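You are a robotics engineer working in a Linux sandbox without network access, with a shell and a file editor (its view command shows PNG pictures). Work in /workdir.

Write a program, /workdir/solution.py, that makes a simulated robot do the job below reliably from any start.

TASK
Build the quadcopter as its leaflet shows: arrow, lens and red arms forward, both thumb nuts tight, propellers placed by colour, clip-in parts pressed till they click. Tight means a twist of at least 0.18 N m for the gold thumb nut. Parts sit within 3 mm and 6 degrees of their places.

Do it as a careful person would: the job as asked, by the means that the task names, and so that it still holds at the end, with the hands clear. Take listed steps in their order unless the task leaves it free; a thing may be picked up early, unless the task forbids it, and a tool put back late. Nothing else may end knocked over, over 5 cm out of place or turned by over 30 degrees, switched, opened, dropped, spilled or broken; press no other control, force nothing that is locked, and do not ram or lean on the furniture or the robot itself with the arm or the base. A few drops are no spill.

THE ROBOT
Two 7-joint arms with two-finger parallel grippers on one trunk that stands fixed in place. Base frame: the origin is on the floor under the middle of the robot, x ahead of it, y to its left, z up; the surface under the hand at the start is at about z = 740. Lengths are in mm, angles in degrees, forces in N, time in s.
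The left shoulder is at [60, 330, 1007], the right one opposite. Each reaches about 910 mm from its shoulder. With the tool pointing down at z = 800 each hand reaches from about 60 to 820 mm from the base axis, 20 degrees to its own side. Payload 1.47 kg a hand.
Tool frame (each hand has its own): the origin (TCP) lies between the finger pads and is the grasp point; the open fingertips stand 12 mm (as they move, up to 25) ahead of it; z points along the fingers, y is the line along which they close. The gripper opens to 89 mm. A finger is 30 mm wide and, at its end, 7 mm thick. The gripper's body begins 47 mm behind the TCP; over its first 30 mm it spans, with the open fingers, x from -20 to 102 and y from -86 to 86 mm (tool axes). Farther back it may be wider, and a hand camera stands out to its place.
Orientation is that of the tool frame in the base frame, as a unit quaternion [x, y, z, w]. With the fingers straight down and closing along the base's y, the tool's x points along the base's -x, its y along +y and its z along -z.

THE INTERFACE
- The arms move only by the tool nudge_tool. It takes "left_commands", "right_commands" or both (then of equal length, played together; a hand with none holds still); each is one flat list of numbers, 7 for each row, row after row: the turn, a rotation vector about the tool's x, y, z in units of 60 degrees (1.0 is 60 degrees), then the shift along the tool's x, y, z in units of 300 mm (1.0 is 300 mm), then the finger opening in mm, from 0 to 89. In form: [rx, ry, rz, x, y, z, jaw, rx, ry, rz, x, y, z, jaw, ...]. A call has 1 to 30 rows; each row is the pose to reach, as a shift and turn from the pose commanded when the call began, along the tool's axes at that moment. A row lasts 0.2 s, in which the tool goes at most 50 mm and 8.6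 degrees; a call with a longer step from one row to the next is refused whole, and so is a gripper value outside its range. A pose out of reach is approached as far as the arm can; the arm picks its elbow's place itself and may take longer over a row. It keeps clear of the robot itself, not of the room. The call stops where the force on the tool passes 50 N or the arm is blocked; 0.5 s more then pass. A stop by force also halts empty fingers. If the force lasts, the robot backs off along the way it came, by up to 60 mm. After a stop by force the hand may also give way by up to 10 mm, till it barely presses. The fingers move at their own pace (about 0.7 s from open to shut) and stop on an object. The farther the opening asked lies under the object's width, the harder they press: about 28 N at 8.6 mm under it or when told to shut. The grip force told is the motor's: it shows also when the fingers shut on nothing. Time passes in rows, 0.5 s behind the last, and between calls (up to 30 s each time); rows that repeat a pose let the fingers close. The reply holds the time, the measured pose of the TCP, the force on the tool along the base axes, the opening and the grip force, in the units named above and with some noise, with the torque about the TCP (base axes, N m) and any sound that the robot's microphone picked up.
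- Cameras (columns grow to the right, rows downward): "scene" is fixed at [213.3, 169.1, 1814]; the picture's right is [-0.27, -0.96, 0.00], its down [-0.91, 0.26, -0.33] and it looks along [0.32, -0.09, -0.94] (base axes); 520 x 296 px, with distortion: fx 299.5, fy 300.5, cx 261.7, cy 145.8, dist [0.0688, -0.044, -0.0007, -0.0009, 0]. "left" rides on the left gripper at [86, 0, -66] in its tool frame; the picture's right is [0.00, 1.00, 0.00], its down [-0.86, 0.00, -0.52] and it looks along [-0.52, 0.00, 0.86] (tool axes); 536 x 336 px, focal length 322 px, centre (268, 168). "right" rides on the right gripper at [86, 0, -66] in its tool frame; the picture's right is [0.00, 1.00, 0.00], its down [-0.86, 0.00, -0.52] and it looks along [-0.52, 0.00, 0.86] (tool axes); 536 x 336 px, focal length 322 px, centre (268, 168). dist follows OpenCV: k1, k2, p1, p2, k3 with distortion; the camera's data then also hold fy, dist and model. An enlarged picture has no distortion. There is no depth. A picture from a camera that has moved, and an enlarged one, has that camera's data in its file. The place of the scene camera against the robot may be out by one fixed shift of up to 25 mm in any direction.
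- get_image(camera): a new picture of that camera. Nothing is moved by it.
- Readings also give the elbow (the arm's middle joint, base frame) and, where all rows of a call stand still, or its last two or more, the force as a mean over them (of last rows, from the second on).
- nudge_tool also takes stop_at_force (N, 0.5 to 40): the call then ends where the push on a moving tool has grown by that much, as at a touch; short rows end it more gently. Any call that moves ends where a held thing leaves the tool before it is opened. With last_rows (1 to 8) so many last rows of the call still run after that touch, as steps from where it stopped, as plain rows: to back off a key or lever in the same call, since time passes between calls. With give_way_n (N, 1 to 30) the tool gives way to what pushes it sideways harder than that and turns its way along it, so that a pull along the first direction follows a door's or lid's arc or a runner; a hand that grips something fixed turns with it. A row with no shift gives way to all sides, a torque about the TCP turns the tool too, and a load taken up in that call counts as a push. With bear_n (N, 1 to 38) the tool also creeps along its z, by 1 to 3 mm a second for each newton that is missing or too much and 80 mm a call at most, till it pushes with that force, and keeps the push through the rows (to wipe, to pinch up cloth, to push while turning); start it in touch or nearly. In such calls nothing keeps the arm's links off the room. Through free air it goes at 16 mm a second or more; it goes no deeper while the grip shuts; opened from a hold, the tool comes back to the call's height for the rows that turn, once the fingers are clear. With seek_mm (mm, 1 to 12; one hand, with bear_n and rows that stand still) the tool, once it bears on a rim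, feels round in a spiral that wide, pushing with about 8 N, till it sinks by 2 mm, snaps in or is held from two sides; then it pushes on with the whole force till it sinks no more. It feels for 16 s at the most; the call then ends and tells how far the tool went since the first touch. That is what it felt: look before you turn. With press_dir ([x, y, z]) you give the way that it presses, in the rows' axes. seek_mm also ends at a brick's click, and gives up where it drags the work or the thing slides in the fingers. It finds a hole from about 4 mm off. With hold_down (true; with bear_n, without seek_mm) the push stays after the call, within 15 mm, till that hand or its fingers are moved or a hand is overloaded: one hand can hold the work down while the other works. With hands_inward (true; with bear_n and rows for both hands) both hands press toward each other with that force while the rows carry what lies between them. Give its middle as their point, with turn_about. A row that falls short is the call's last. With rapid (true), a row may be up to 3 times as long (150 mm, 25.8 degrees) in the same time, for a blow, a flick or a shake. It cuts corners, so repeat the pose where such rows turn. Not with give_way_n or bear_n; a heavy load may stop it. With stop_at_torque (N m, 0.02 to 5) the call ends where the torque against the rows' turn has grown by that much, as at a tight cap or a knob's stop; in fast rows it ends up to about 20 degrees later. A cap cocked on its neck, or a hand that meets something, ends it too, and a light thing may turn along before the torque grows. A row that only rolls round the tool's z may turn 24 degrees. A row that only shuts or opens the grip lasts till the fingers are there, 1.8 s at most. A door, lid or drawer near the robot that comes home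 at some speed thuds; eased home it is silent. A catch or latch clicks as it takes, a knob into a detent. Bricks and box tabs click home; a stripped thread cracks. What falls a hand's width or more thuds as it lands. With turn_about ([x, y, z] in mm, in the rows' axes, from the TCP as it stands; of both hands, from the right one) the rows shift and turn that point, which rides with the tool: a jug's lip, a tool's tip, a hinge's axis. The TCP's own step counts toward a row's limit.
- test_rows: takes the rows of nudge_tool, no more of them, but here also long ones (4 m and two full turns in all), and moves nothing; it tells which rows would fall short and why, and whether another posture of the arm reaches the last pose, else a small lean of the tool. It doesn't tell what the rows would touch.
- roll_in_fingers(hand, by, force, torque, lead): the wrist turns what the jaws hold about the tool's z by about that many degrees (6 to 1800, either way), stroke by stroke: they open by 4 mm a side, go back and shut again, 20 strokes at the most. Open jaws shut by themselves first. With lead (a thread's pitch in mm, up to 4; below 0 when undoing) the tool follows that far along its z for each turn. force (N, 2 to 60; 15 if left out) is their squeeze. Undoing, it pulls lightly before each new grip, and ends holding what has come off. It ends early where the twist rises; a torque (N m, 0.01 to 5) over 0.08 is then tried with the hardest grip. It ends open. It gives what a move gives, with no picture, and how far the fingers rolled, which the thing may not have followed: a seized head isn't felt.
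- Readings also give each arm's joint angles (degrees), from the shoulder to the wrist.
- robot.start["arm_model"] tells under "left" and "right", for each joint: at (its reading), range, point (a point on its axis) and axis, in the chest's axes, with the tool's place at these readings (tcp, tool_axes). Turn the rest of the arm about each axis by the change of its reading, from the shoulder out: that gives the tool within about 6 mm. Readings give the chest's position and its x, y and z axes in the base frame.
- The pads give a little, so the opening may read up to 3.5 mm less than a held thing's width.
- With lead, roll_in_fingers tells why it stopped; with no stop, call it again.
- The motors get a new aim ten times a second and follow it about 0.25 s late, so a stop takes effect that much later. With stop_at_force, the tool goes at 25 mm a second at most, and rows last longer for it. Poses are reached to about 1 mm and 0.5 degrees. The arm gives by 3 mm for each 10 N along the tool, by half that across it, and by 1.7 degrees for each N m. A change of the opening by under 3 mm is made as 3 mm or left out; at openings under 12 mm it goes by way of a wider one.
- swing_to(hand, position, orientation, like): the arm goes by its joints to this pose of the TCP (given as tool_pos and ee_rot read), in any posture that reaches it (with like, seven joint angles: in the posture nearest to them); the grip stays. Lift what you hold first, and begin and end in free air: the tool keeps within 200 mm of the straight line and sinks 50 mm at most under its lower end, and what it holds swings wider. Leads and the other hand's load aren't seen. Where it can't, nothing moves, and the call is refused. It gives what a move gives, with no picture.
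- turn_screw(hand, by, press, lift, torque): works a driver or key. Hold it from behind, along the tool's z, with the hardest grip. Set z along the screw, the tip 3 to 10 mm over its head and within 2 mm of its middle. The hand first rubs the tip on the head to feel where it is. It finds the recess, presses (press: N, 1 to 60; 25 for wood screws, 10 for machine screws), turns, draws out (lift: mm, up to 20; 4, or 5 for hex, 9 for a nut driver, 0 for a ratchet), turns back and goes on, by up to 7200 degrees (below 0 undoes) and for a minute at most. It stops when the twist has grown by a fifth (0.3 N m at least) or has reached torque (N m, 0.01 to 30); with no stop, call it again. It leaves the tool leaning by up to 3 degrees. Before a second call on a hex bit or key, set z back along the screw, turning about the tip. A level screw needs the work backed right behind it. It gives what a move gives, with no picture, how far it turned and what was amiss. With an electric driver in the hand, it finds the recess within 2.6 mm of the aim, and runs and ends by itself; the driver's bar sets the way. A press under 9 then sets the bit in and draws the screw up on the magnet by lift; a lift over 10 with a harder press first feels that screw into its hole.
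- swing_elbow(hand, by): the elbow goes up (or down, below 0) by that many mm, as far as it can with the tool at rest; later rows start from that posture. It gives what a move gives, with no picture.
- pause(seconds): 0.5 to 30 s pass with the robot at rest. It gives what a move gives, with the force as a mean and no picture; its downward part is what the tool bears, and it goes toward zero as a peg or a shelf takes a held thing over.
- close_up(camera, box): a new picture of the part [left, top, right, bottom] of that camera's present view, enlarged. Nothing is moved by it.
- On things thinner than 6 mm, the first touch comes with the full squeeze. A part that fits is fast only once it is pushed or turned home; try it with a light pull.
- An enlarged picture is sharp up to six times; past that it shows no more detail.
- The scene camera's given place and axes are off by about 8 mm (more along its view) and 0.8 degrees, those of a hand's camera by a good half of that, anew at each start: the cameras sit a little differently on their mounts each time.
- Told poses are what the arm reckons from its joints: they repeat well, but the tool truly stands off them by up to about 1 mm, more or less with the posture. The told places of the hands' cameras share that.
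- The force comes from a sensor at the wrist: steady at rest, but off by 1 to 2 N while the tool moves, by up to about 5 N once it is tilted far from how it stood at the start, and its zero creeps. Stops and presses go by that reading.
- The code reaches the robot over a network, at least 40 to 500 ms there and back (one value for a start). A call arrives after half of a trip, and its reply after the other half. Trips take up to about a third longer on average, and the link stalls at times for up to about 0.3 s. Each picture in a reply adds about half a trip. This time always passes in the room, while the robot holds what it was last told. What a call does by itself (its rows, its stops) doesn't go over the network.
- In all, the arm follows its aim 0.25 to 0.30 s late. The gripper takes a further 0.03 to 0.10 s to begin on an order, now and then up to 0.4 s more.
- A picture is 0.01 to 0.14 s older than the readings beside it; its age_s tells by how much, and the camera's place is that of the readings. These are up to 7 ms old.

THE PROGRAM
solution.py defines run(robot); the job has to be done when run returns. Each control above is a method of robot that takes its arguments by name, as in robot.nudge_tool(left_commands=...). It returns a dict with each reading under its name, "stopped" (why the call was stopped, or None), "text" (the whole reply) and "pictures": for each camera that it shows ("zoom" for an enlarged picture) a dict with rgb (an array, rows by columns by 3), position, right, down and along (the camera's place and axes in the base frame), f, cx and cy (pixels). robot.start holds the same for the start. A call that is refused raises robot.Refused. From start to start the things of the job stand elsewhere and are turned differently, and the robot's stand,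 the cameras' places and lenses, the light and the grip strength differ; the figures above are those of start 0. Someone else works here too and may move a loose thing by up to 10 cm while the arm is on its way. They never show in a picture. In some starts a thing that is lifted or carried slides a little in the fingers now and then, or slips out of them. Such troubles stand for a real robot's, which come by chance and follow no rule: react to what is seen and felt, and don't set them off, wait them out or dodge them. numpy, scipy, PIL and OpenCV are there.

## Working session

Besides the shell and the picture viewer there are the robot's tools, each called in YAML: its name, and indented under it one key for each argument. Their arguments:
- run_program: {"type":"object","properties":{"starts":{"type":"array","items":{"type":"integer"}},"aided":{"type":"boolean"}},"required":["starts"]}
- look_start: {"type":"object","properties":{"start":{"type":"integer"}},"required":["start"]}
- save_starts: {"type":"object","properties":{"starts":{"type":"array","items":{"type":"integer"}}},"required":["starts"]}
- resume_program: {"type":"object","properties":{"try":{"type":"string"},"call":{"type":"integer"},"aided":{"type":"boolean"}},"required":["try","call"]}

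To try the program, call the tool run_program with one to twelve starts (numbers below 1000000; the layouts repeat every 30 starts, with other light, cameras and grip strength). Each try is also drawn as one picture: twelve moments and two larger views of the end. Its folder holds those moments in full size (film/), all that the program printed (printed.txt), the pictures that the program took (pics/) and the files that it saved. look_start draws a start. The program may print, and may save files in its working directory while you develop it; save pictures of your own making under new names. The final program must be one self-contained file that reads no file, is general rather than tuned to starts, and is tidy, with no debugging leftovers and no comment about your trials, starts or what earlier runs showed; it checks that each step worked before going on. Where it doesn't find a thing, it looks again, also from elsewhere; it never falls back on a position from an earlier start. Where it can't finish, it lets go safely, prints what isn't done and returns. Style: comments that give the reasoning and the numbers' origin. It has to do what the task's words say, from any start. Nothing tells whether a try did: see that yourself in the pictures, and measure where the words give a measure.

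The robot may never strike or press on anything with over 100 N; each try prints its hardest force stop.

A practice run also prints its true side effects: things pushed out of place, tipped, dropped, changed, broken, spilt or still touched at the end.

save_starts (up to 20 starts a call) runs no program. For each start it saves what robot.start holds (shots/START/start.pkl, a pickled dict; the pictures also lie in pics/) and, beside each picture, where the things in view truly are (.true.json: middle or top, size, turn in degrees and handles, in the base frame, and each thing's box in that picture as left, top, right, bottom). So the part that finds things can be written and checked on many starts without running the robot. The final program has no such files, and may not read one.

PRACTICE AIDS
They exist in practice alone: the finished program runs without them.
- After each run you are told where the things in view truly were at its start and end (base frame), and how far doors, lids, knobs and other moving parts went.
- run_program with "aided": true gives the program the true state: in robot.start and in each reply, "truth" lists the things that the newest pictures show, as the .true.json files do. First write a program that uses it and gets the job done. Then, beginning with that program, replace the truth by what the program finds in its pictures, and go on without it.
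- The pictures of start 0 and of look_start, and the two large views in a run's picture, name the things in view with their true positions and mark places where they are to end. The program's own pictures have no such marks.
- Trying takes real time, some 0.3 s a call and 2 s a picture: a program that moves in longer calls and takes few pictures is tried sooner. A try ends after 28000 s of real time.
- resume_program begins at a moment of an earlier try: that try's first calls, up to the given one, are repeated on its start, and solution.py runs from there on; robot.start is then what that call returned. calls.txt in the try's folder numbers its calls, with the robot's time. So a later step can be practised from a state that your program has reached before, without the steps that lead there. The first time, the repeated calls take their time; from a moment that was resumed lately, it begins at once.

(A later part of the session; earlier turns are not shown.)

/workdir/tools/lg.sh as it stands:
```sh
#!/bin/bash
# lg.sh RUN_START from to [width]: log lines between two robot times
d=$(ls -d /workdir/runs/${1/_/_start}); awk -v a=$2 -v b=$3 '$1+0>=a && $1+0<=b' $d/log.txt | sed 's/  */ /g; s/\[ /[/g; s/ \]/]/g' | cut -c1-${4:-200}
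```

```bash
cd /workdir; grep -n "MAST" src/b_parts.py; sed -n 1,221p src/b_parts.py
```

```text
153:MAST_PINCHES = all_round(76.3, 43.6, 5) + all_round(40, 7.5, 15, 1, False)
169:MAST = Kind("GPS mast", mast_solids(), "black", 1, [X, (1, 0, 0.25), -Z], 0, MAST_PINCHES)
173:PARTS = [HUB, PLATE, RED_ARM, WHITE_ARM, ORANGE, GREEN, BATTERY, NUT, CAMERA, MAST, CONTROLLER]


# ---------------------------------------------------------------------------
# The kit. All measures were taken from enlarged pictures of its parts. Each part's z points up
# and its y forward when it is in place, and its origin lies in its underside.
# ---------------------------------------------------------------------------
def disc(diameter, z, x=0.0, y=0.0):
    """A hole's mouth, as a flat mark."""
    return "hole", prism(circle(diameter, x, y, 12), z, z + 0.02)


def level(outline, z):
    return [(x, y, z) for x, y in outline]


def hub_solids():
    plate = [prism(outline, 8.6, 12) for outline in (
        rectangle(79.8, 60), rectangle(59.7, 131.7, corner=4), rectangle(37.7, 204.6, 0, 2.5, 4))]
    plate += [carry(turn(Z, a), prism(rectangle(29.7, 137.6, corner=4), 8.6, 12)) for a in (45, -45)]
    pins = [carry(turn(Z, a), prism(circle(5, r, 0, 8), 12, 29)) for a in (45, 135, 225, 315) for r in (37.5, 58.5)]
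    studs = [prism(circle(6, 0, y, 8), 12, 48.5) for y in (-56, 56)]
    return ([("black", solid) for solid in plate] + [("steel", solid) for solid in pins + studs]
            + walls(36.55, 36.55, 1.85, 12, 17.3) + walls(32.7, 28.5, 2.95, 12, 21.5, 90)
            + [("teal", prism(circle(17.7, 0, -87), 12, 33.2)), disc(8.3, 33.2, 0, -87),
               ("white", prism([(-8.3, 25.8), (8.3, 25.8), (0, 44.5)], 12, 12.8)),
               ("foot", prism(rectangle(14, 186), 0, 8.6))])


def arm_solids(colour):
    """x runs outward; the holes at -62.5 and -41.5 go on the pins, the motor stands at 50."""
    beam = prism([(-34.6, -9), (-34.6, 9)], 15, 34) + prism([(38, -9), (38, 9)], 22.6, 34)
    dots = [("copper", carry(shift(50) @ turn(Z, a), prism(circle(3.9, 8.85, 0, 10), 52.4, 52.42))) for a in range(0, 360, 60)]
    return [(colour, prism(rectangle(35.2, 21.9, -52.2, 0, 2), 12.1, 34)), (colour, beam),
            (colour, prism(circle(31.6, 50), 23.5, 34)), ("foot", prism(rectangle(8, 10, 51), 0, 23.5)),
            ("steel", prism(circle(26, 50), 34, 37.6)), ("black", prism(circle(27.4, 50), 37.6, 48.9)),
            ("pale", prism(circle(27.4, 50), 48.9, 49.7) + level(circle(22.7, 50), 52.4)),
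            ("steel", prism(circle(5, 50, 0, 8), 52.4, 62)), disc(5.7, 34, -62.5), disc(5.7, 34, -41.5)] + dots


BLADE_LEVEL = 5.25  # 2 mm under the middle of a propeller's hub, which alone tells its top from its underside


def propeller_solids(colour, hand):
    """The blades lie along x; hand is the sense of their pitch."""
    stations = [(7, 6.6, 4), (13, 9.2, 4.6), (20, 16.1, 6.3), (28, 18.5, 5.5), (40, 16.4, 3.6), (58, 11.1, 1.6),
                (76, 5.9, 0.7)]  # radius, chord, rise across the chord
    cuts = [[(r, u * chord / 2, BLADE_LEVEL + hand * u * rise / 2 + v / 2) for u in (-1, 1) for v in (-1, 1)]
            for r, chord, rise in stations]
    blades = [(colour, carry(turn(Z, a), cuts[i] + cuts[i + 1])) for a in (0, 180) for i in range(len(cuts) - 1)]
    return [(colour, bevelled(circle(15.6), 0, 14.5, 0.3)), disc(5.2, 14.5), disc(5.2, -0.02)] + blades


def plate_solids():
    corners = [(45.9, 43.5), (44.2, 47), (17.3, 66.8), (14.3, 67.8)]
    outline = [(a * x, b * y) for a in (-1, 1) for b in (-1, 1) for x, y in corners]
    return [("black", prism(outline, 0, 3))] + walls(41.05, 74.9, 3.1, 3, 14)


def controller_solids():
    return [("dark", bevelled(rectangle(32, 32, corner=3), 0, 16, 1)), ("green", prism(rectangle(32, 32, corner=3), -0.02, 0)),
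            ("white", prism([(-9.2, 0.9), (9.2, 0.9), (0, 13.1)], 16, 16.02)),
            ("white", prism(rectangle(6.2, 9, 0, -3.6), 16, 16.02))]


def battery_solids():
    def piece(width, height, y0, y1):
        return carry(shift(z=13) @ turn(X, -90), prism(rectangle(width, height, corner=2), y0, y1))
    return [("gold", piece(34.3, 26.4, -27, 27)), ("black", piece(33.7, 26, 27, 33.8)),
            ("black", piece(33.7, 26, -33.8, -27))]


def camera_solids():
    lens = carry(shift(z=20.5) @ turn(X, -90), prism(circle(13.8), 10, 20.8))
    return [("blue", bevelled(rectangle(25.7, 21.7, corner=2), 0, 30.2, 1)), ("black", lens)]


def nut_solids():
    return [("gold", prism(circle(25.7), 12, 21.7)), ("gold", prism(circle(15.9), 0.2, 12)),
            disc(6.6, 21.7), disc(6.6, 0.18)]


def mast_solids():
    return [("black", prism(circle(7.5, sides=12), 1, 71) + level(circle(5.5, sides=12), 0)),
            ("black", level(circle(7.5, sides=12), 66.6) + level(circle(15.2, sides=12), 71.1)),
            ("black", prism(circle(43.6), 71.1, 81.4) + level(circle(37.7), 84.4))]


def arm_board_solids():
    """With the block for the arms' roots and two rails for the top plate."""
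    return [("wood", prism(rectangle(330, 170, corner=4), 0, 8)), ("wood", prism(rectangle(216, 42, -49, -51), 8, 20)),
            ("wood", prism(rectangle(86, 10, 111, 35), 8, 18)), ("wood", prism(rectangle(86, 10, 111, -35), 8, 18))]


def propeller_board_solids():
    """With four pegs on spacers and a holder for the mast."""
    solids = [("wood", prism(rectangle(330, 180, corner=4), 0, 8)), ("wood", prism(circle(24, 130, -60, 12), 8, 28))]
    for x in (-140, -90, -40, 10):
        solids += [("wood", prism(circle(14, x, 0, 8), 8, 14)), ("steel", prism(circle(4, x, 0, 6), 14, 25))]
    return solids


class Pinch:
    """A place where the fingers can take a part.

    middle and half give the box of the part that lies between the pads, across the line along
    which they close. cost ranks the pinches of a part; only a firm one can press the part home.
    """

    def __init__(self, middle, across, width, half, cost=0.0, firm=True):
        self.middle, self.across, self.width = np.array(middle, float), unit(across), width
        self.half, self.cost, self.firm = np.array(half, float), cost, firm


class Kind:
    """A kind of part.

    keys: the colours by which it is first noticed. rests: the part's directions that can point up
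    when it lies still, the usual one first. folds: how many turns about z look the same (0 for a
    round part).
    """

    def __init__(self, name, solids, keys, count, rests, folds, pinches=()):
        self.name, self.shape, self.keys, self.count = name, Shape(solids), keys.split(), count
        self.rests, self.folds, self.pinches = unit(rests), folds, pinches
        # On top of other things it may also lie on an edge or upside down, though hardly on end.
        ups = unit([v for v in itertools.product((0, 1, -1), repeat=3) if 0 < np.abs(v).sum() < 3 and (folds or v[0] >= v[1] == 0)])
        self.tumbles = [*self.rests] + [up for up in ups if np.ptp(self.shape.points @ up) < 80 and (self.rests @ up).max() < 0.9]


def all_round(z, width, half, cost=0.0, firm=True):
    return [Pinch((0, 0, z), carry(turn(Z, a), Y), width, (0, 0, half), cost, firm) for a in range(0, 180, 15)]


HUB_PINCHES = [Pinch((0, 0, 10.3), X, 80, (0, 15, 1.7)), Pinch((0, -84, 10.3), X, 37.7, (0, 15, 1.7), 2),
               Pinch((0, 86, 10.3), X, 37.7, (0, 15, 1.7), 2)]
PLATE_PINCHES = ([Pinch((0, y, 9), X, 41, (0, 15, 5), abs(y) / 25) for y in (0, -14, 14, -28, 28)]
                 + [Pinch((x, 0, 9), Y, 75, (8, 0, 5), 0.5 + abs(x) / 25) for x in (0, -13, 13)]
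                 + [Pinch((0, y, 1.5), Z, 3, (12, 8, 0), 2, False) for y in (-58, 58)])
# The motor is an arm's heavy end: held by its root, the arm droops.
ARM_PINCHES = ([Pinch((x, 0, 27), Y, 18, (15, 0, 6), cost) for x, cost in ((-16, 0), (0, 0.3), (16, 0.6))]
               + [Pinch((-52, 0, 25), Y, 22, (15, 0, 9), 2.5), Pinch((50, 0, 28.7), Y, 31.6, (0, 0, 5), 1.5, False)]
               + [Pinch((x, 0, 34 - width / 2), Z, width, (15, 9, 0), cost, False)
                  for x, width, cost in ((18, 15, 1), (-16, 18.6, 2), (-52, 22, 4))])
# A blade is taken by its faces only: held edge to edge it would flip over between the pads.
PROPELLER_PINCHES = ([Pinch((0, 0, 7.3), Y, 15.6, (0, 0, 7)), Pinch((0, 0, 7.3), Z, 14.5, (6, 6, 0), 1, False)]
                     + [Pinch((x, 0, BLADE_LEVEL), Z, 5, (12, 6, 0), 2, False) for x in (-45, 45)]
                     + all_round(14, 15.6, 0.5, 2, False)[2::2])
BATTERY_PINCHES = ([Pinch((0, y, 17), X, 34.3, (0, 12, 7), abs(y) / 20) for y in (0, -12, 12, -24, 24)]
                   + [Pinch((0, 0, 17), Y, 67.6, (12, 0, 7), 0.6), Pinch((0, 0, 13), Z, 26.4, (14, 20, 0), 1, False)])
NUT_PINCHES = all_round(16.9, 25.7, 4.8) + all_round(5.5, 15.9, 5.3, 0.5, False) + [Pinch((0, 0, 11), Z, 21.5, (6, 6, 0), 2, False)]
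CAMERA_PINCHES = [Pinch((0, 0, 21), X, 25.7, (0, 9, 8)), Pinch((0, 5, 20.5), Y, 31.7, (6, 0, 6), 1.5),
                  Pinch((0, 0, 15.1), Z, 30.2, (10, 9, 0), 1, False)]
MAST_PINCHES = all_round(76.3, 43.6, 5) + all_round(40, 7.5, 15, 1, False)
CONTROLLER_PINCHES = [Pinch((0, 0, 11), X, 32, (0, 13, 4)), Pinch((0, 0, 11), Y, 32, (13, 0, 4)),
                      Pinch((0, 0, 5), X, 32, (0, 13, 4), 0.5, False), Pinch((0, 0, 5), Y, 32, (13, 0, 4), 0.5, False),
                      Pinch((0, 0, 8), Z, 16, (13, 13, 0), 1, False)]

ARM_BOARD = Kind("arm board", arm_board_solids(), "wood", 1, [Z], 2)
PROPELLER_BOARD = Kind("propeller board", propeller_board_solids(), "wood", 1, [Z], 2)
HUB = Kind("hub plate", hub_solids(), "teal", 1, [Z], 1, HUB_PINCHES)
PLATE = Kind("top plate", plate_solids(), "teal", 1, [Z], 2, PLATE_PINCHES)
RED_ARM = Kind("red arm", arm_solids("red"), "red", 2, [Z, Y, -Y], 1, ARM_PINCHES)
WHITE_ARM = Kind("white arm", arm_solids("white"), "white", 2, [Z, Y, -Y], 1, ARM_PINCHES)
ORANGE = Kind("orange propeller", propeller_solids("orange", -1), "orange", 2, [Z, Y, -Z], 2, PROPELLER_PINCHES)
GREEN = Kind("green propeller", propeller_solids("green", 1), "green", 2, [Z, Y, -Z], 2, PROPELLER_PINCHES)
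BATTERY = Kind("battery", battery_solids(), "gold", 1, [Z, X, -X, Y, -Y, -Z], 2, BATTERY_PINCHES)
NUT = Kind("thumb nut", nut_solids(), "gold", 2, [Z, -Z, X], 0, NUT_PINCHES)
CAMERA = Kind("nose camera", camera_solids(), "blue", 1, [Z, X, -X, Y, -Y, -Z], 1, CAMERA_PINCHES)
MAST = Kind("GPS mast", mast_solids(), "black", 1, [X, (1, 0, 0.25), -Z], 0, MAST_PINCHES)
CONTROLLER = Kind("flight controller", controller_solids(), "white green black", 1, [Z, X, -X, Y, -Y, -Z], 1, CONTROLLER_PINCHES)
PROPELLERS, ARMS = [ORANGE, GREEN], [RED_ARM, WHITE_ARM]
# Large things come first, so that their pixels are not taken for small ones.
PARTS = [HUB, PLATE, RED_ARM, WHITE_ARM, ORANGE, GREEN, BATTERY, NUT, CAMERA, MAST, CONTROLLER]
BOARDS = [ARM_BOARD, PROPELLER_BOARD]
# Turns that leave a part's outline nearly the same; only a close look tells them apart.
TWINS = {kind: [turned_about(np.eye(4), Z * BLADE_LEVEL, turn(X, over)) for over in (0, 180)] for kind in PROPELLERS}
TWINS[CONTROLLER] = [turned_about(np.eye(4), CONTROLLER.shape.middle, turn(Z, angle) @ turn(X, over))
                     for angle in range(0, 360, 90) for over in (0, 180)]


# ---------------------------------------------------------------------------
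# The hand, in the tool frame
# ---------------------------------------------------------------------------
LENS = pose((86.4, 0, -66.1), Rotation.from_matrix([[0, -0.8559, -0.5171], [1, 0, 0], [0, -0.5171, 0.8559]]).as_matrix())


def tip_reach(opening):
    """How far the fingertips stand ahead of the TCP; felt by touching the bench."""
    return float(np.interp(opening, [0, 20, 35, 50, 70, 89], [24.6, 25, 24.3, 22.5, 18.2, 12]))


def finger_solids(opening):
    """Pad, its backing and the links of both fingers."""
    tip, half = tip_reach(opening), opening / 2
    elbow = np.interp(opening, [0, 20, 89], [56, 62, 88]), np.interp(opening, [0, 20, 89], [-38, -42, -68])
    solids = []
    for s in (-1, 1):
        solids += [prism(rectangle(30, 7, 0, s * (half + 3.5)), tip - 40, tip),
                   prism(rectangle(18, 6.5, 0, s * (half + 10.2)), tip - 40, tip - 8),
                   prism(rectangle(30, 17, 0, s * (half + 8.5)), tip - 54, tip - 39),
                   [(x, s * y, z) for x in (-11, 11) for y, z in (
                       (half + 17, tip - 42), (half + 5, tip - 50), elbow, (50, -88))]]
    return [("black", solid) for solid in solids]


def hand_solids(opening):
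    """The fingers, the gripper's body with its plug, the camera on its stalk, and the wrist."""
    body = level(rectangle(44, 106), -46) + level(rectangle(76, 100), -155)
    stalk = prism(rectangle(36, 30, 88), -92, -50) + level(rectangle(10, 12, 35), -140)
    return finger_solids(opening) + [("body", solid) for solid in (
        body, stalk, prism(rectangle(30, 32, -42), -118, -82), prism(circle(100, sides=8), -290, -155))]


@functools.lru_cache(maxsize=None)
def fingers(opening):
    return Shape(finger_solids(opening))


@functools.lru_cache(maxsize=None)
def whole_hand(opening):
    return Shape(hand_solids(opening))
```

```bash
cd /workdir; bash tools/lg.sh 035_216 2150 2520 170 | grep -vE " fit | recognise |stock" | head -70; ls runs/035_start216 | grep -E "^s(09|_look_1[23])"
```

```text
2153 mount(battery) #1159
2153 locate(battery@[488.2 -200.1 767.] y-77 t178, right) #1159
2158 any_pick(battery@[488.1 -200.1 767.3] y-77 t178) -> Pick(left w34 mid[0. 0. 17.] lean6 inpart172 roll62 spare8 cost1.9) 
2158 take(Pick(left w34 mid[0. 0. 17.] lean6 inpart172 roll62 spare8 cost1.9), [2]) #1163
2158 grip(Pick(left w34 mid[0. 0. 17.] lean6 inpart172 roll62 spare8 cost1.9), [2]) #1163
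2175 put_down(left, [390. 360. 765.5] y-90 t180) #1172
2186 locate(battery@[389.3 359.6 767.4] y-90 t180, left) #1177
2192 relay(battery@[389.4 359.3 767.2] y-89 t179) -> None 
2192 handover(battery@[389.4 359.3 767.2] y-89 t179, battery) -> Pick(left w34 mid[0. 0. 17.] lean1 inpart180 roll-3 spare8 cost0.4) 
2192 take(Pick(left w34 mid[0. 0. 17.] lean1 inpart180 roll-3 spare8 cost0.4), [2]) #1182
2192 grip(Pick(left w34 mid[0. 0. 17.] lean1 inpart180 roll-3 spare8 cost0.4), [2]) #1182
2205 hand_over(left, battery) #1190
2205 meeting -> (0.6, , [540. 140. 999.3] y-179 t90) 
2225 put_down(right, [350. -360. 739.5] y180 t0) #1203
2237 locate(battery@[350.9 -360.2 741.1] y-180 t0, right) #1208
2243 take(Pick(right w34 mid[0. 0. 17.] lean2 inpart0 roll-83 spare8 cost0.6), [2]) #1213
2243 grip(Pick(right w34 mid[0. 0. 17.] lean2 inpart0 roll-83 spare8 cost0.6), [2]) #1213
2256 insert(right, battery) #1221
2276 #1236 nudge_tool heard: snap F [-0.3 0. 6.9] open 34.4
2276 PUSH 16.1:0 10.0:0 9.7:2 8.5:4 8.1:4 7.2:6 6.1:6 5.7:8 4.9:10 4.5:12 4.3:14 0.8:8 CLICK [-0.3 0.7 7.9]
2281 mount(GPS mast) #1239
2281 locate(GPS mast@[915.9 -221.6 764.] y-98 t91, right) #1239
2294 relay(GPS mast@[915.3 -221.5 763.9] y-98 t90) -> Pick(right w8 mid[0. 0. 40.] lean47 inpart75 roll85 spare8 cost3.4) 1.2s
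2294 take(Pick(right w8 mid[0. 0. 40.] lean47 inpart75 roll85 spare8 cost3.4), [2]) #1243
2294 grip(Pick(right w8 mid[0. 0. 40.] lean47 inpart75 roll85 spare8 cost3.4), [2]) #1243
2308 put_down(right, [340.9 -380.8 761.] y-165 t90) #1251
2321 locate(GPS mast@[340.8 -380.6 762.5] y-75 t90, left) #1256
2333 take(Pick(left w44 mid[0. 0. 76.3] lean60 inpart30 roll-10 spare8 cost3.0), [2]) #1262
2333 grip(Pick(left w44 mid[0. 0. 76.3] lean60 inpart30 roll-10 spare8 cost3.0), [2]) #1262
2356 DROP GPS mast r34 a258 [443.4 -30.5 933.] y-46 t150
2356 TROUBLE d in mount 
2356 empty_hands() #1275
2356 look_again() #1275
2375 mount(GPS mast) #1288
2375 locate(GPS mast@[456.7 -4.9 745.5] y-66 t78, right) #1288
2386 any_pick(GPS mast@[457.3 -3.1 744.3] y-63 t75) -> None 20.3s
2386 shove(GPS mast@[457.3 -3.1 744.3] y-105 t75) -> None 
2386 tow(GPS mast@[457.3 -3.1 744.3] y-105 t75) -> None 4.4s
2386 drag(GPS mast@[457.3 -3.1 744.3] y-105 t75) -> None 
2386 locate(GPS mast@[457.3 -3.1 744.3] y-105 t75, right) #1292
2420 relay(GPS mast@[457. -3. 743.8] y-105 t75) -> None 16.7s
2420 handover(GPS mast@[457. -3. 743.8] y-105 t75, GPS mast) -> None 2.3s
2420 any_pick(GPS mast@[457. -3. 743.8] y-105 t75) -> None 18.0s
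2420 shove(GPS mast@[457. -3. 743.8] y-105 t75) -> None 
2420 tow(GPS mast@[457. -3. 743.8] y-105 t75) -> None 3.5s
2420 drag(GPS mast@[457. -3. 743.8] y-105 t75) -> None 
2420 TROUBLE the fingers can't get at the GPS mast in mount 
2420 empty_hands() #1296
2420 look_again() #1296
2475 mount(GPS mast) #1310
2475 locate(GPS mast@[457. -3. 743.8] y-105 t75, right) #1310
2482 any_pick(GPS mast@[456.6 -3.1 743.1] y-114 t75) -> None 17.1s
2482 shove(GPS mast@[456.6 -3.1 743.1] y-105 t75) -> None 
2482 tow(GPS mast@[456.6 -3.1 743.1] y-105 t75) -> None 3.4s
2482 drag(GPS mast@[456.6 -3.1 743.1] y-105 t75) -> None 
2482 locate(GPS mast@[456.6 -3.1 743.1] y-105 t75, right) #1314
2512 relay(GPS mast@[456.7 -3.1 742.9] y-105 t75) -> None 15.6s
2512 handover(GPS mast@[456.7 -3.1 742.9] y-105 t75, GPS mast) -> None 2.0s
2512 any_pick(GPS mast@[456.7 -3.1 742.9] y-105 t75) -> None 17.1s
2512 shove(GPS mast@[456.7 -3.1 742.9] y-105 t75) -> None 
2512 tow(GPS mast@[456.7 -3.1 742.9] y-105 t75) -> None 3.4s
2512 drag(GPS mast@[456.7 -3.1 742.9] y-105 t75) -> None 
2512 TROUBLE the fingers can't get at the GPS mast in mount 
2512 empty_hands() #1318
2512 look_again() #1318
s09_1239.pkl
s09_1288.pkl
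s09_1310.pkl
s09_1332.pkl
s09_1354.pkl
s09_1376.pkl
s09_1398.pkl
s09_1420.pkl
s_look_1275.pkl
s_look_1296.pkl
s_look_1318.pkl
s_look_1340.pkl
s_look_1362.pkl
s_look_1384.pkl
```

```bash
cd /workdir; bash tools/lg.sh 035_213 2300 2800 170 | grep -vE " fit | recognise |stock" | tail -50; ls runs/035_start213 | grep -E "^s(09|_look_1[2345])"
```

```text
2339 mount(battery) #1228
2339 locate(battery@[354.6 204.9 783.7] y115 t128, left) #1228
2378 any_pick(battery@[335.6 196.4 767.] y114 t52) -> Pick(left w34 mid[0. 0. 17.] lean8 inpart60 roll54 spare8 cost1.3) 
2378 take(Pick(left w34 mid[0. 0. 17.] lean8 inpart60 roll54 spare8 cost1.3), [2]) #1233
2378 grip(Pick(left w34 mid[0. 0. 17.] lean8 inpart60 roll54 spare8 cost1.3), [2]) #1233
2395 put_down(left, [410. 320. 739.7] y30 t0) #1242
2409 locate(battery@[410. 319.3 739.9] y30 t0, left) #1248
2418 relay(battery@[409.8 320.5 767.1] y-150 t179) -> None 
2418 handover(battery@[409.8 320.5 767.1] y-150 t179, battery) -> Pick(left w68 mid[0. 0. 17.] lean1 inpart180 roll31 spare8 cost1.1) 
2418 take(Pick(left w68 mid[0. 0. 17.] lean1 inpart180 roll31 spare8 cost1.1), [2]) #1254
2418 grip(Pick(left w68 mid[0. 0. 17.] lean1 inpart180 roll31 spare8 cost1.1), [2]) #1254
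2430 hand_over(left, battery) #1262
2430 meeting -> (0.0, , [540. -140. 999.5] y179 t90) 
2450 put_down(right, [370. -280. 739.7] y-90 t0) #1274
2462 locate(battery@[371.1 -280.3 738.9] y-90 t0, left) #1279
2473 take(Pick(left w34 mid[0. 0. 17.] lean1 inpart0 roll63 spare8 cost0.9), [2]) #1285
2473 grip(Pick(left w34 mid[0. 0. 17.] lean1 inpart0 roll63 spare8 cost0.9), [2]) #1285
2484 insert(left, battery) #1293
2503 #1307 nudge_tool heard: snap F [-0.1 0. 7.2] open 34.0
2503 PUSH 16.1:0 10.3:1 9.5:2 8.5:4 6.7:4 6.4:6 5.4:9 5.3:9 4.6:12 4.4:13 0.8:8 CLICK [0.5 -0.3 7.9]
2508 mount(GPS mast) #1310
2508 locate(GPS mast@[911.3 -175.6 758.3] y69 t88, right) #1310
2526 relay(GPS mast@[910.7 -174.5 761.8] y69 t90) -> Pick(right w8 mid[0. 0. 40.] lean33 inpart75 roll-115 spare8 cost3.2) 1.2s
2526 take(Pick(right w8 mid[0. 0. 40.] lean33 inpart75 roll-115 spare8 cost3.2), [2]) #1316
2526 grip(Pick(right w8 mid[0. 0. 40.] lean33 inpart75 roll-115 spare8 cost3.2), [2]) #1316
2545 put_down(right, [313.7 -301.6 761.4] y121 t90) #1325
2559 locate(GPS mast@[313.7 -301.5 762.6] y-149 t90, left) #1330
2570 take(Pick(left w44 mid[0. 0. 76.3] lean52 inpart23 roll-104 spare8 cost3.0), [2]) #1336
2570 grip(Pick(left w44 mid[0. 0. 76.3] lean52 inpart23 roll-104 spare8 cost3.0), [2]) #1336
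2593 DROP GPS mast r21 a14 [437.3 83.3 913.8] y-45 t157
2593 TROUBLE d in mount 
2593 empty_hands() #1349
2593 look_again() #1349
2596 #1350 swing_to heard: thud F [-0.9 0.4 -0.3] open 56.8
2693 mount(GPS mast) #1394
2693 locate(GPS mast@[828.5 -542.2 744.5] y-177 t75, right) #1394
2706 relay(GPS mast@[886.1 -541.4 743.1] y180 t90) -> None 2.1s
2706 handover(GPS mast@[886.1 -541.4 743.1] y180 t90, GPS mast) -> None 
2706 any_pick(GPS mast@[886.1 -541.4 743.1] y180 t90) -> None 
2706 shove(GPS mast@[886.1 -541.4 743.1] y180 t90) -> None 
2706 drag(GPS mast@[886.1 -541.4 743.1] y180 t90) -> None 
2706 tow(GPS mast@[886.1 -541.4 743.1] y180 t90) -> None 
2706 TROUBLE the fingers can't get at the GPS mast in mount 
2706 empty_hands() #1398
2706 look_again() #1398
2731 mount(GPS mast) #1412
2731 locate(GPS mast@[886.1 -541.4 743.1] y180 t90, right) #1412
2741 TROUBLE the GPS mast isn't where it was seen in locate 
2741 empty_hands() #1417
2741 look_again() #1417
s09_1310.pkl
s09_1394.pkl
s09_1412.pkl
s09_1463.pkl
s09_1513.pkl
s09_1535.pkl
s09_1561.pkl
s09_1601.pkl
s_look_1209.pkl
s_look_1349.pkl
s_look_1398.pkl
s_look_1417.pkl
s_look_1467.pkl
s_look_1521.pkl
s_look_1547.pkl
s_look_1587.pkl
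```

```bash
cd /workdir; bash tools/lg.sh 035_216 2375 2387 170 | head; bash tools/lg.sh 035_213 2593 3300 200 | grep -E "GPS mast|TROUBLE" | grep -vE "recognise" | sed 's/stock.*GPS mast/stock .. GPS mast/' | cut -c1-170 | head -60; cat tools/vf.py | head -30
```

```text
2375 fit quad [382, 383] 0.56/1165 d[0. 1. -0.5] r[0.2 -0.1 0.2] 
2375 fit orange propeller [384] 0.84/242 d[-0.7 0.3 -0.5] r[0.7 0.3 0.2] 
2375 fit orange propeller [383, 382] 0.93/611 d[-0.4 -0.4 0.6] r[-0.2 0.1 -0.] 
2375 fit green propeller [383, 384, 382] 0.95/793 d[-0.1 -0.2 0.7] r[0.3 -0.3 -0.] 
2375 fit green propeller [382, 384] 0.91/610 d[-0.9 3.1 -0.1] r[0.1 -0. 3.8] 
2375 fit nose camera [381, 384, 382] 0.92/383 d[-0.6 -0.1 1.1] r[-1. 1.2 -0.9] 
2375 stock [379, 380, 381, 382, 383, 384] orange propeller [659. -324. 763.]0.92; orange propeller [473. -339. 749.]0.94; green propeller [559. -325. 762.]0.97; green pro
2375 mount(GPS mast) #1288
2375 locate(GPS mast@[456.7 -4.9 745.5] y-66 t78, right) #1288
2386 fit GPS mast [385, 386] 0.88/333 d[-1.5 0.4 1.6] r[1. 2.4 3.] 
2593 DROP GPS mast r21 a14 [437.3 83.3 913.8] y-45 t157
2593 TROUBLE d in mount 
2628 fit GPS mast [398, 399, 400] 0.04/13 d[-0.1 0.1 -0.1] r[-0.7 -0.1 -0.] 
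2628 fit GPS mast [398, 399, 400] 0.05/13 d[-0.3 0.1 0.] r[0.1 -0. 0.] 
2628 fit GPS mast [398, 399, 400] 0.04/12 d[-0.3 0.1 0.] r[0.1 0. 0.] 
2628 fit GPS mast [398, 399, 400] 0.04/13 d[-0.4 0.1 0.1] r[0.5 0.4 0.] 
2628 fit GPS mast [398, 399, 400] 0.04/12 d[-0.3 0.2 0.1] r[0.6 0.5 -0.] 
2628 fit GPS mast [398, 399, 400] 0.07/22 d[0.4 0.8 0.1] r[0.2 1.2 0.] 
2693 mount(GPS mast) #1394
2693 locate(GPS mast@[828.5 -542.2 744.5] y-177 t75, right) #1394
2706 fit GPS mast [413, 414] 0.25/119 d[-3.2 0. -2.2] r[10.9 9.9 -0.] 
2706 relay(GPS mast@[886.1 -541.4 743.1] y180 t90) -> None 2.1s
2706 handover(GPS mast@[886.1 -541.4 743.1] y180 t90, GPS mast) -> None 
2706 any_pick(GPS mast@[886.1 -541.4 743.1] y180 t90) -> None 
2706 shove(GPS mast@[886.1 -541.4 743.1] y180 t90) -> None 
2706 drag(GPS mast@[886.1 -541.4 743.1] y180 t90) -> None 
2706 tow(GPS mast@[886.1 -541.4 743.1] y180 t90) -> None 
2706 TROUBLE the fingers can't get at the GPS mast in mount 
2731 fit GPS mast [420] 0.56/138 d[0.4 -0.7 -0.1] r[0.2 -0.3 0.1] 
2731 mount(GPS mast) #1412
2731 locate(GPS mast@[886.1 -541.4 743.1] y180 t90, right) #1412
2741 fit GPS mast [421, 422] 0.32/142 d[-2. -2.6 -1.5] r[-0.1 0.1 4.4] 
2741 TROUBLE the GPS mast isn't where it was seen in locate 
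2778 fit GPS mast [429, 430, 431] 0.03/7 d[-0.2 0.1 0.] r[0.2 -0.4 -0.] 
2778 fit GPS mast [429, 430, 431] 0.03/7 d[-0.3 0.1 0.] r[0.2 -0.4 -0.] 
2778 fit GPS mast [429, 430, 431] 0.07/20 d[-0.2 -0. 0.1] r[-0.9 -0.8 -0.] 
2778 fit GPS mast [429, 430, 431] 0.07/19 d[-0.4 0. 0.3] r[0.3 -0.7 0.] 
2778 fit GPS mast [429, 430, 431] 0.07/21 d[-0.4 0. 0.3] r[0.9 -0.3 0.1] 
2778 fit GPS mast [429, 430, 431] 0.08/24 d[-0. 0.3 -0.1] r[0.7 0.7 -0.] 
2845 mount(GPS mast) #1463
2845 locate(GPS mast@[386. -539.1 762.5] y-1 t85, right) #1463
2857 fit GPS mast [444, 445] 0.24/105 d[1.9 -1.7 -1.4] r[-0.5 4.6 -1.5] 
2857 TROUBLE the GPS mast isn't where it was seen in locate 
2892 fit GPS mast [452, 453, 454] 0.04/11 d[-0.2 0.2 -0.1] r[-0.4 -0.4 0.] 
2892 fit GPS mast [452, 453, 454] 0.04/12 d[-0.3 0.2 -0.] r[-0.2 -0.3 0.] 
2892 fit GPS mast [452, 453, 454] 0.04/12 d[-0.4 0.3 0.] r[0.2 0.2 0.] 
2892 fit GPS mast [452, 453, 454] 0.04/13 d[-0.4 0.2 0.] r[0.3 0.2 0.] 
2892 fit GPS mast [452, 453, 454] 0.04/12 d[-0.4 0.3 0.] r[0.2 0.2 0.] 
2892 fit GPS mast [452, 453, 454] 0.05/15 d[-0.3 0.3 0.] r[-0.1 -0.1 0.] 
2959 mount(GPS mast) #1513
2959 locate(GPS mast@[705.1 -539.5 758.2] y-178 t101, right) #1513
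2996 fit GPS mast [467, 468] 0.52/239 d[-17.9 -3.9 4.3] r[-2.3 10.6 3.4] 
2996 relay(GPS mast@[704.3 -543.5 739.8] y180 t90) -> None 
2996 handover(GPS mast@[704.3 -543.5 739.8] y180 t90, GPS mast) -> None 
2996 any_pick(GPS mast@[704.3 -543.5 739.8] y180 t90) -> None 
2996 shove(GPS mast@[704.3 -543.5 739.8] y180 t90) -> (right, [614.9 -577.6 767.1] y-15 t180, ) 
3003 TROUBLE the right hand didn't get where it was sent in mount 
3028 fit GPS mast [474] 0.55/138 d[-0.2 0.3 -0.8] r[0.1 -0.1 0.1] 
3028 mount(GPS mast) #1535
3028 locate(GPS mast@[704.3 -543.5 739.8] y180 t90, right) #1535
3034 fit GPS mast [475, 476] 0.50/221 d[-0.7 -0.1 0.7] r[0.9 3. -5.4] 
3034 relay(GPS mast@[703.6 -543.6 739.1] y1 t87) -> Pick(right w8 mid[0. 0. 40.] lean35 inpart52 roll26 spare8 cost7.5) 
3038 fit GPS mast [477] 0.59/120 d[-0. -0.1 -0.2] r[-1. 0. -0.] 
3038 fit GPS mast [475, 476, 477] 0.48/310 d[0.1 0.1 -0.] r[0.4 -1.6 -3.] 
3048 TROUBLE the fingers didn't close on the GPS mast as they should in grip 
3072 fit GPS mast [483] 0.56/137 d[-0.2 0.4 -0.4] r[-0.6 -0.2 0.1] 
3072 mount(GPS mast) #1561
3072 locate(GPS mast@[703.9 -543.6 739.1] y0 t89, right) #1561
3080 fit GPS mast [484, 485] 0.43/192 d[-1.1 0.2 -0.2] r[-0.2 -0.2 -3.9] 
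3080 relay(GPS mast@[704.1 -543.4 738.1] y0 t89) -> None 
# vf.py RUNDIR PICNUM[:kindprefix]... [-r refit] [-s scale] [-c cols] [-n no overlay]: shows the last fit that used each picture
import sys; sys.path.insert(0,'/workdir/tools')
from dev import *
S=load_src(); KN={k.name:k for k in S['PARTS']+S['BOARDS']}
def pic(run,n):
    d=pk('%s/p%03d.pkl'%(run,n)); data=dict(d['data'],rgb=cv2.imdecode(np.frombuffer(d['jpg'],np.uint8),1))
    p=S['Picture'](data,d['correction'],d['grey']); p.n=n; p.hands=[(S['fingers'](round(d['opening'])),p.tool)]; return p
def unpack(L): return [(KN[s].shape if isinstance(s,str) else S['Shape'](s),T) for s,T in L]
def fits(run):
    f=open(run+'/fits.pkl','rb'); L=[]
    while True:
        try: L.append(pickle.load(f))
        except Exception: return L
def pics_of(run,F):
    L=[]
    for n,cam,hands,bl in F['pics']:
        p=pic(run,n); p.camera=cam; p.hands=unpack(hands); p.blockers=unpack(bl); L.append(p)
    return L
def rel(A,B):
    v=S['twist'](S['inv'](A)@B); return 'd%s r%s'%(v[3:].round(1),np.degrees(v[:3]).round(1))
def rundir(r): return r if os.path.isdir(r) else glob.glob('/workdir/runs/'+r.replace('_','_start') if '_' in r else '/workdir/runs/'+r+'*')[0]
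if __name__=='__main__':
    a=sys.argv[1:]; opt=lambda k,d:(lambda i:(a.pop(i),float(a.pop(i)))[1])(a.index(k)) if k in a else d
    flag=lambda k:(a.remove(k) or True) if k in a else False
    sc=opt('-s',1.4); cols=int(opt('-c',2)); refit=flag('-r'); no=flag('-n')
    run=rundir(a[0]); FS=fits(run); ims=[]
    for w in a[1:]:
        n,_,k=w.partition(':'); n=int(n)
        c=[F for F in FS if n in [q[0] for q in F['pics']] and F['kind'].startswith(k)]
        if not c or no: p=pic(run,n); ims.append(draw(S,p,[],sc)); continue
```

```bash
cd /workdir; python3 tools/vf.py 035_216 385:GPS 386:GPS -s 1.2; cp view/m.png view/m1.png; python3 tools/vf.py 035_213 413:GPS 414:GPS 467:GPS 468:GPS -s 1.1; cp view/m.png view/m2.png
```

```text
(no output)
```

View /workdir/view/m1.png

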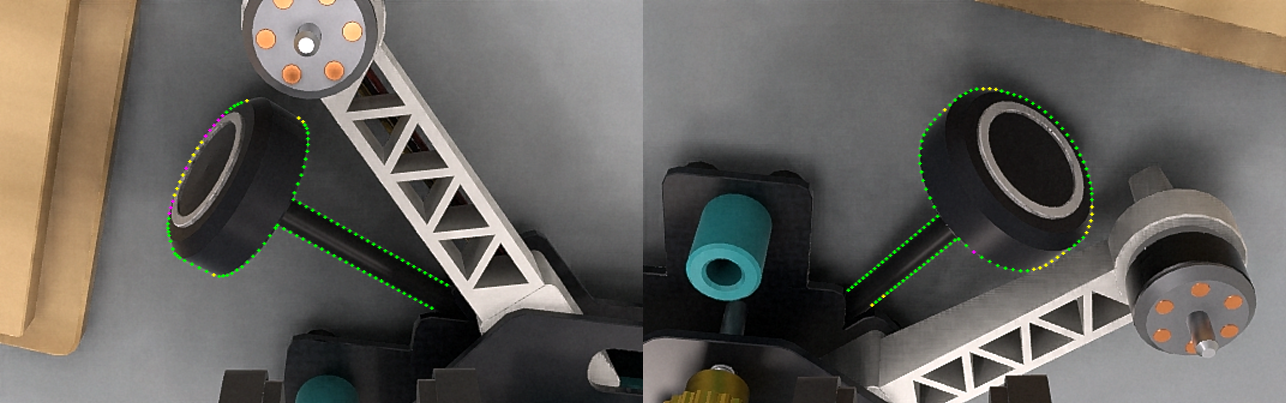

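View /workdir/view/m2.png

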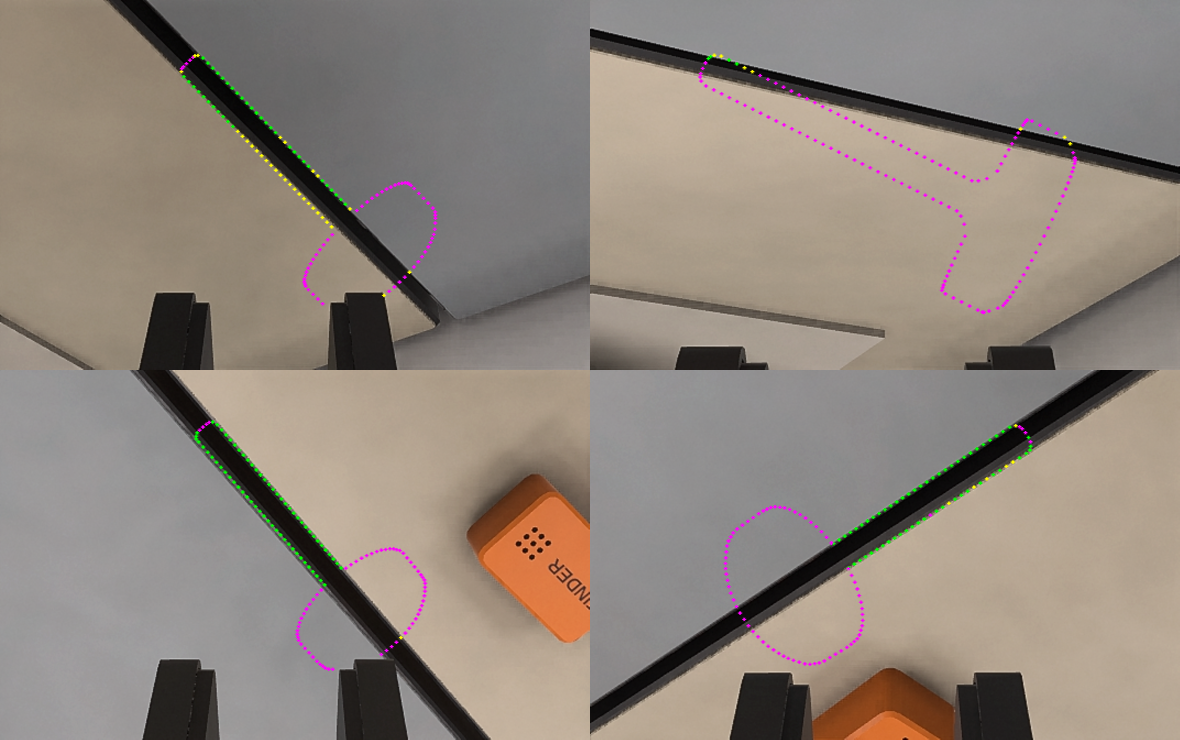

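```bash
cd /workdir; for d in runs/0[0-3]*_start*; do r=${d#runs/}; r=${r%%_*}; if [ -f $d/printed.txt ] && ! grep -q "practice harness" $d/solution.py; then grep -hE "slipped|turned over|shifted" $d/printed.txt | sed "s/^[0-9]* //" ; fi; done | sort | uniq -c | sort -rn; echo; for d in runs/03[0-2]_start*; do grep -A1 "locate(GPS mast" $d/log.txt | grep " fit GPS" | awk '{printf "%s ", $7}' ; done; echo; sed -n '/^class Fit/,/^def recognise/p' src/c_vision.py
```

```text
      6 Trouble: the flight controller slipped out of the fingers.
      5 Trouble: the red arm slipped out of the fingers.
      3 Trouble: the thumb nut slipped out of the fingers.
      3 Trouble: the green propeller slipped out of the fingers.
      2 Trouble: the white arm slipped out of the fingers.
      2 Trouble: the nose camera slipped out of the fingers.
      2 Trouble: the hub plate slipped out of the fingers.
      2 Trouble: the hub plate has turned over between the fingers.
      1 Trouble: the top plate slipped out of the fingers.
      1 Trouble: the top plate has turned over between the fingers.
      1 Trouble: the orange propeller slipped out of the fingers.
      1 Trouble: the nose camera has shifted in the fingers.
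      1 Trouble: the green propeller has turned over between the fingers.
      1 Trouble: the flight controller has shifted in the fingers.
      1 Trouble: the battery slipped out of the fingers.

0.97/434 0.89/406 0.91/446 0.39/182 0.93/451 0.85/395 0.80/342 0.09/38 0.85/412 0.86/407 0.90/435 0.88/402 0.98/475 0.78/271 0.89/431 0.34/161 0.90/430 0.58/281 0.81/366 0.08/40 0.83/400 0.97/417 0.88/399 0.91/447 0.97/387 0.98/467 0.92/394 0.92/435 0.88/417 0.85/387 0.91/430 0.76/363 0.40/192 
class Fit:
    """A fitted pose: T, its information matrix (shape's frame), and the length and share of
    the outline that lies on edges of the pictures."""

    def __init__(self, T, information, matched, expected):
        self.T, self.information = T, information
        self.matched, self.expected, self.share = matched, expected, matched / max(expected, 1e-6)
        self.merit = self.share * np.sqrt(matched)


def stiffness(degrees, mm, point=(0, 0, 0), axes=np.eye(3)):
    """Information matrix of a pose whose turn, and the place of one point, are known to within these spreads.

    They are one number or three each, for the rows of axes.
    """
    a, b, c = point
    lever = np.block([[axes, np.zeros((3, 3))], [axes @ [[0, c, -b], [-c, 0, a], [b, -a, 0]], axes]])
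    return lever.T @ np.diag(np.r_[np.radians(degrees) * np.ones(3), mm * np.ones(3)] ** -2.0) @ lever


def fit_pose(shape, T, pictures, prior, reaches=(4, 2, 1)):
    """Moves the shape from T until its outline lies on the pictures' edges.

    prior is the information matrix of the first T, in the shape's frame.
    """
    # Blur makes a part look a little fatter or thinner, which would pass for nearness. So how far
    # all edges lie out, counted in their spreads, is a seventh unknown.
    first, swell, known = T, 0.0, np.diag([0.0] * 6 + [0.5])
    known[:6, :6] = prior
    for reach in reaches:
        finds = [(picture, find_edges(shape, T, picture, reach)) for picture in pictures]
        points, planes, length, clear = (np.concatenate([find[k] for _, find in finds]) for k in range(4))
        eyes = np.vstack([np.tile(picture.camera[:3, 3], (len(find[0]), 1)) for picture, find in finds])
        pixel = np.concatenate([norm(carry(T, find[0]) - picture.camera[:3, 3]) / picture.f for picture, find in finds])
        # An edge is good to a third of a pixel, and the models to about 0.15 mm; the errors
        # along 10 mm of one edge are taken to be one and the same.
        spread = np.hypot(0.15, 0.35 * pixel)
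        for soften in (0.5, 0.3, 0.15, 0.08):
            miss = ((carry(T, points) - eyes) * planes).sum(1) + swell * spread
            local = planes @ T[:3, :3]
            J = np.c_[np.cross(points, local), local, spread]
            weight = clear * length / 10 / spread ** 2 / (1 + (miss / (1.5 * spread + soften * reach)) ** 2) ** 2
            information = (J.T * weight) @ J
            step = np.linalg.solve(information + known, -(J.T * weight) @ miss - known @ np.r_[twist(inv(first) @ T), swell])
            T, swell = T @ untwist(step[:6]), np.clip(swell + step[6], -1.5, 1.5)
    miss = ((carry(T, points) - eyes) * planes).sum(1) + swell * spread
    matched = (length * ramp(clear, 0.05, 0.3) * ramp(np.abs(miss), 3.5 * spread, 2 * spread)).sum()
    information = information[:6, :6] - np.outer(information[6, :6], information[6, :6]) / (information + known)[6, 6]
    return Fit(T, information, matched, length.sum())


def paint(shape, T, picture, scale, values, canvas, origin=(0, 0)):
    """Draws a shape's solids, lowest first, each with the value of its colour."""
    eye = picture.camera[:3, 3]
    corners = [carry(T, points) for _, points in shape.solids]
    ends = np.cumsum([len(points) for points in corners])
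    pixels = np.split((picture.project(np.vstack(corners))[0] + 0.5) * scale - 0.5 - origin, ends[:-1])
    toward = unit(unit(eye - T[:3, 3]) + 2 * Z)
    for i in np.argsort([points.mean(0) @ toward for points in corners]):
        if shape.colours[i] in values:
            hull = cv2.convexHull(np.clip(pixels[i] * 16, -1e6, 1e6).astype(np.int32))
            cv2.fillConvexPoly(canvas, hull, values[shape.colours[i]], shift=4)
    return canvas


def cover(picture, items, margin, colours=None):
    """Mask of the pixels that these (shape, pose) pairs, or their solids of these colours, hide; widened by margin."""
    mask = np.zeros(picture.size[::-1], np.uint8)
    for shape, T in items:
        if carry(inv(picture.camera) @ T, shape.middle)[2] > 20:
            paint(shape, T, picture, 1.0, dict.fromkeys(colours or shape.colours, 1), mask)
    return cv2.dilate(mask, np.ones((2 * margin + 1,) * 2, np.uint8))


def lying(kind, up, yaw, x, y, floor):
    """The pose of a part that rests on the floor with its middle over (x, y)."""
    T = turn(Z, yaw) @ swing(up, Z)
    T[:3, 3] = np.array([x, y, 0]) - carry(T, kind.shape.middle)
    T[2, 3] += floor - carry(T, kind.shape.points)[:, 2].min()
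    return T


def match_coarse(kind, picture, spot, radius, floor, hidden, rests):
    """Tries a kind in all its rests and headings within radius of a spot.

    Each try is drawn and slid over the picture's colours at 1.5 mm to the pixel. Returned are
    (score, pose, rest's number), best first; a score is the area in mm2 that fits less the area
    that doesn't.
    """
    centre, depth = picture.project(np.array([spot[0], spot[1], floor + 15]))
    scale = min(1.0, depth / picture.f / 1.5)
    mm = depth / picture.f / scale
    slack, half = int(radius / mm) + 1, int(kind.shape.radius * 1.2 / mm) + 4
    origin = np.round((centre + 0.5) * scale - 0.5) - half
    colours = [colour for colour in dict.fromkeys(kind.shape.colours) if TELLING.get(colour, 1)]
    values = {colour: colours.index(colour) + 1 if colour in colours else 255 for colour in kind.shape.colours}
    window = np.float32([[scale, 0, (scale - 1) / 2 - origin[0] + slack], [0, scale, (scale - 1) / 2 - origin[1] + slack]])
    votes = []
    for colour in colours:
        vote = (2 * picture.likeness(colour) - 0.8) * (1 - hidden[colour]) * np.float32(TELLING.get(colour, 1))
        vote = cv2.blur(vote, (round(1 / scale),) * 2)
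        votes.append(cv2.warpAffine(vote, window, (2 * (half + slack) + 1,) * 2))
    tries = []
    for number, up in enumerate(rests):
        upright = abs(up[2]) > 0.99
        span = 360 if not upright else 360 / kind.folds if kind.folds else 1
        for yaw in np.arange(0, span, np.clip(400 / kind.shape.radius, 5, 15)):
            T = lying(kind, up, yaw, spot[0], spot[1], floor)
            labels = paint(kind.shape, T, picture, scale, values, np.zeros((2 * half + 1,) * 2, np.uint8), origin)
            x, y, w, h = cv2.boundingRect(labels)
            if not w:
                continue
            score = sum(cv2.matchTemplate(vote[y:y + h + 2 * slack, x:x + w + 2 * slack],
                                          (labels[y:y + h, x:x + w] == i + 1).astype(np.float32), cv2.TM_CCORR)
                        for i, vote in enumerate(votes))
            _, best, _, place = cv2.minMaxLoc(score)
            middle = carry(T, kind.shape.middle)
            moved = picture.on_level(picture.project(middle)[0] + (np.array(place) - slack) / scale, middle[2])
            tries.append((best * mm ** 2, pose(moved - middle) @ T, number))
    return sorted(tries, key=lambda entry: -entry[0])


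def loose_prior(T, degrees, mm, height):
    """Information of a pose whose height is known better than its place on the bench."""
    up = T[2, :3]
    prior = stiffness(degrees, mm)
    prior[3:, 3:] += np.outer(up, up) / height ** 2
    return prior


def recognise(kind, pictures, spot, radius, floor, rests, hidden=None):
```

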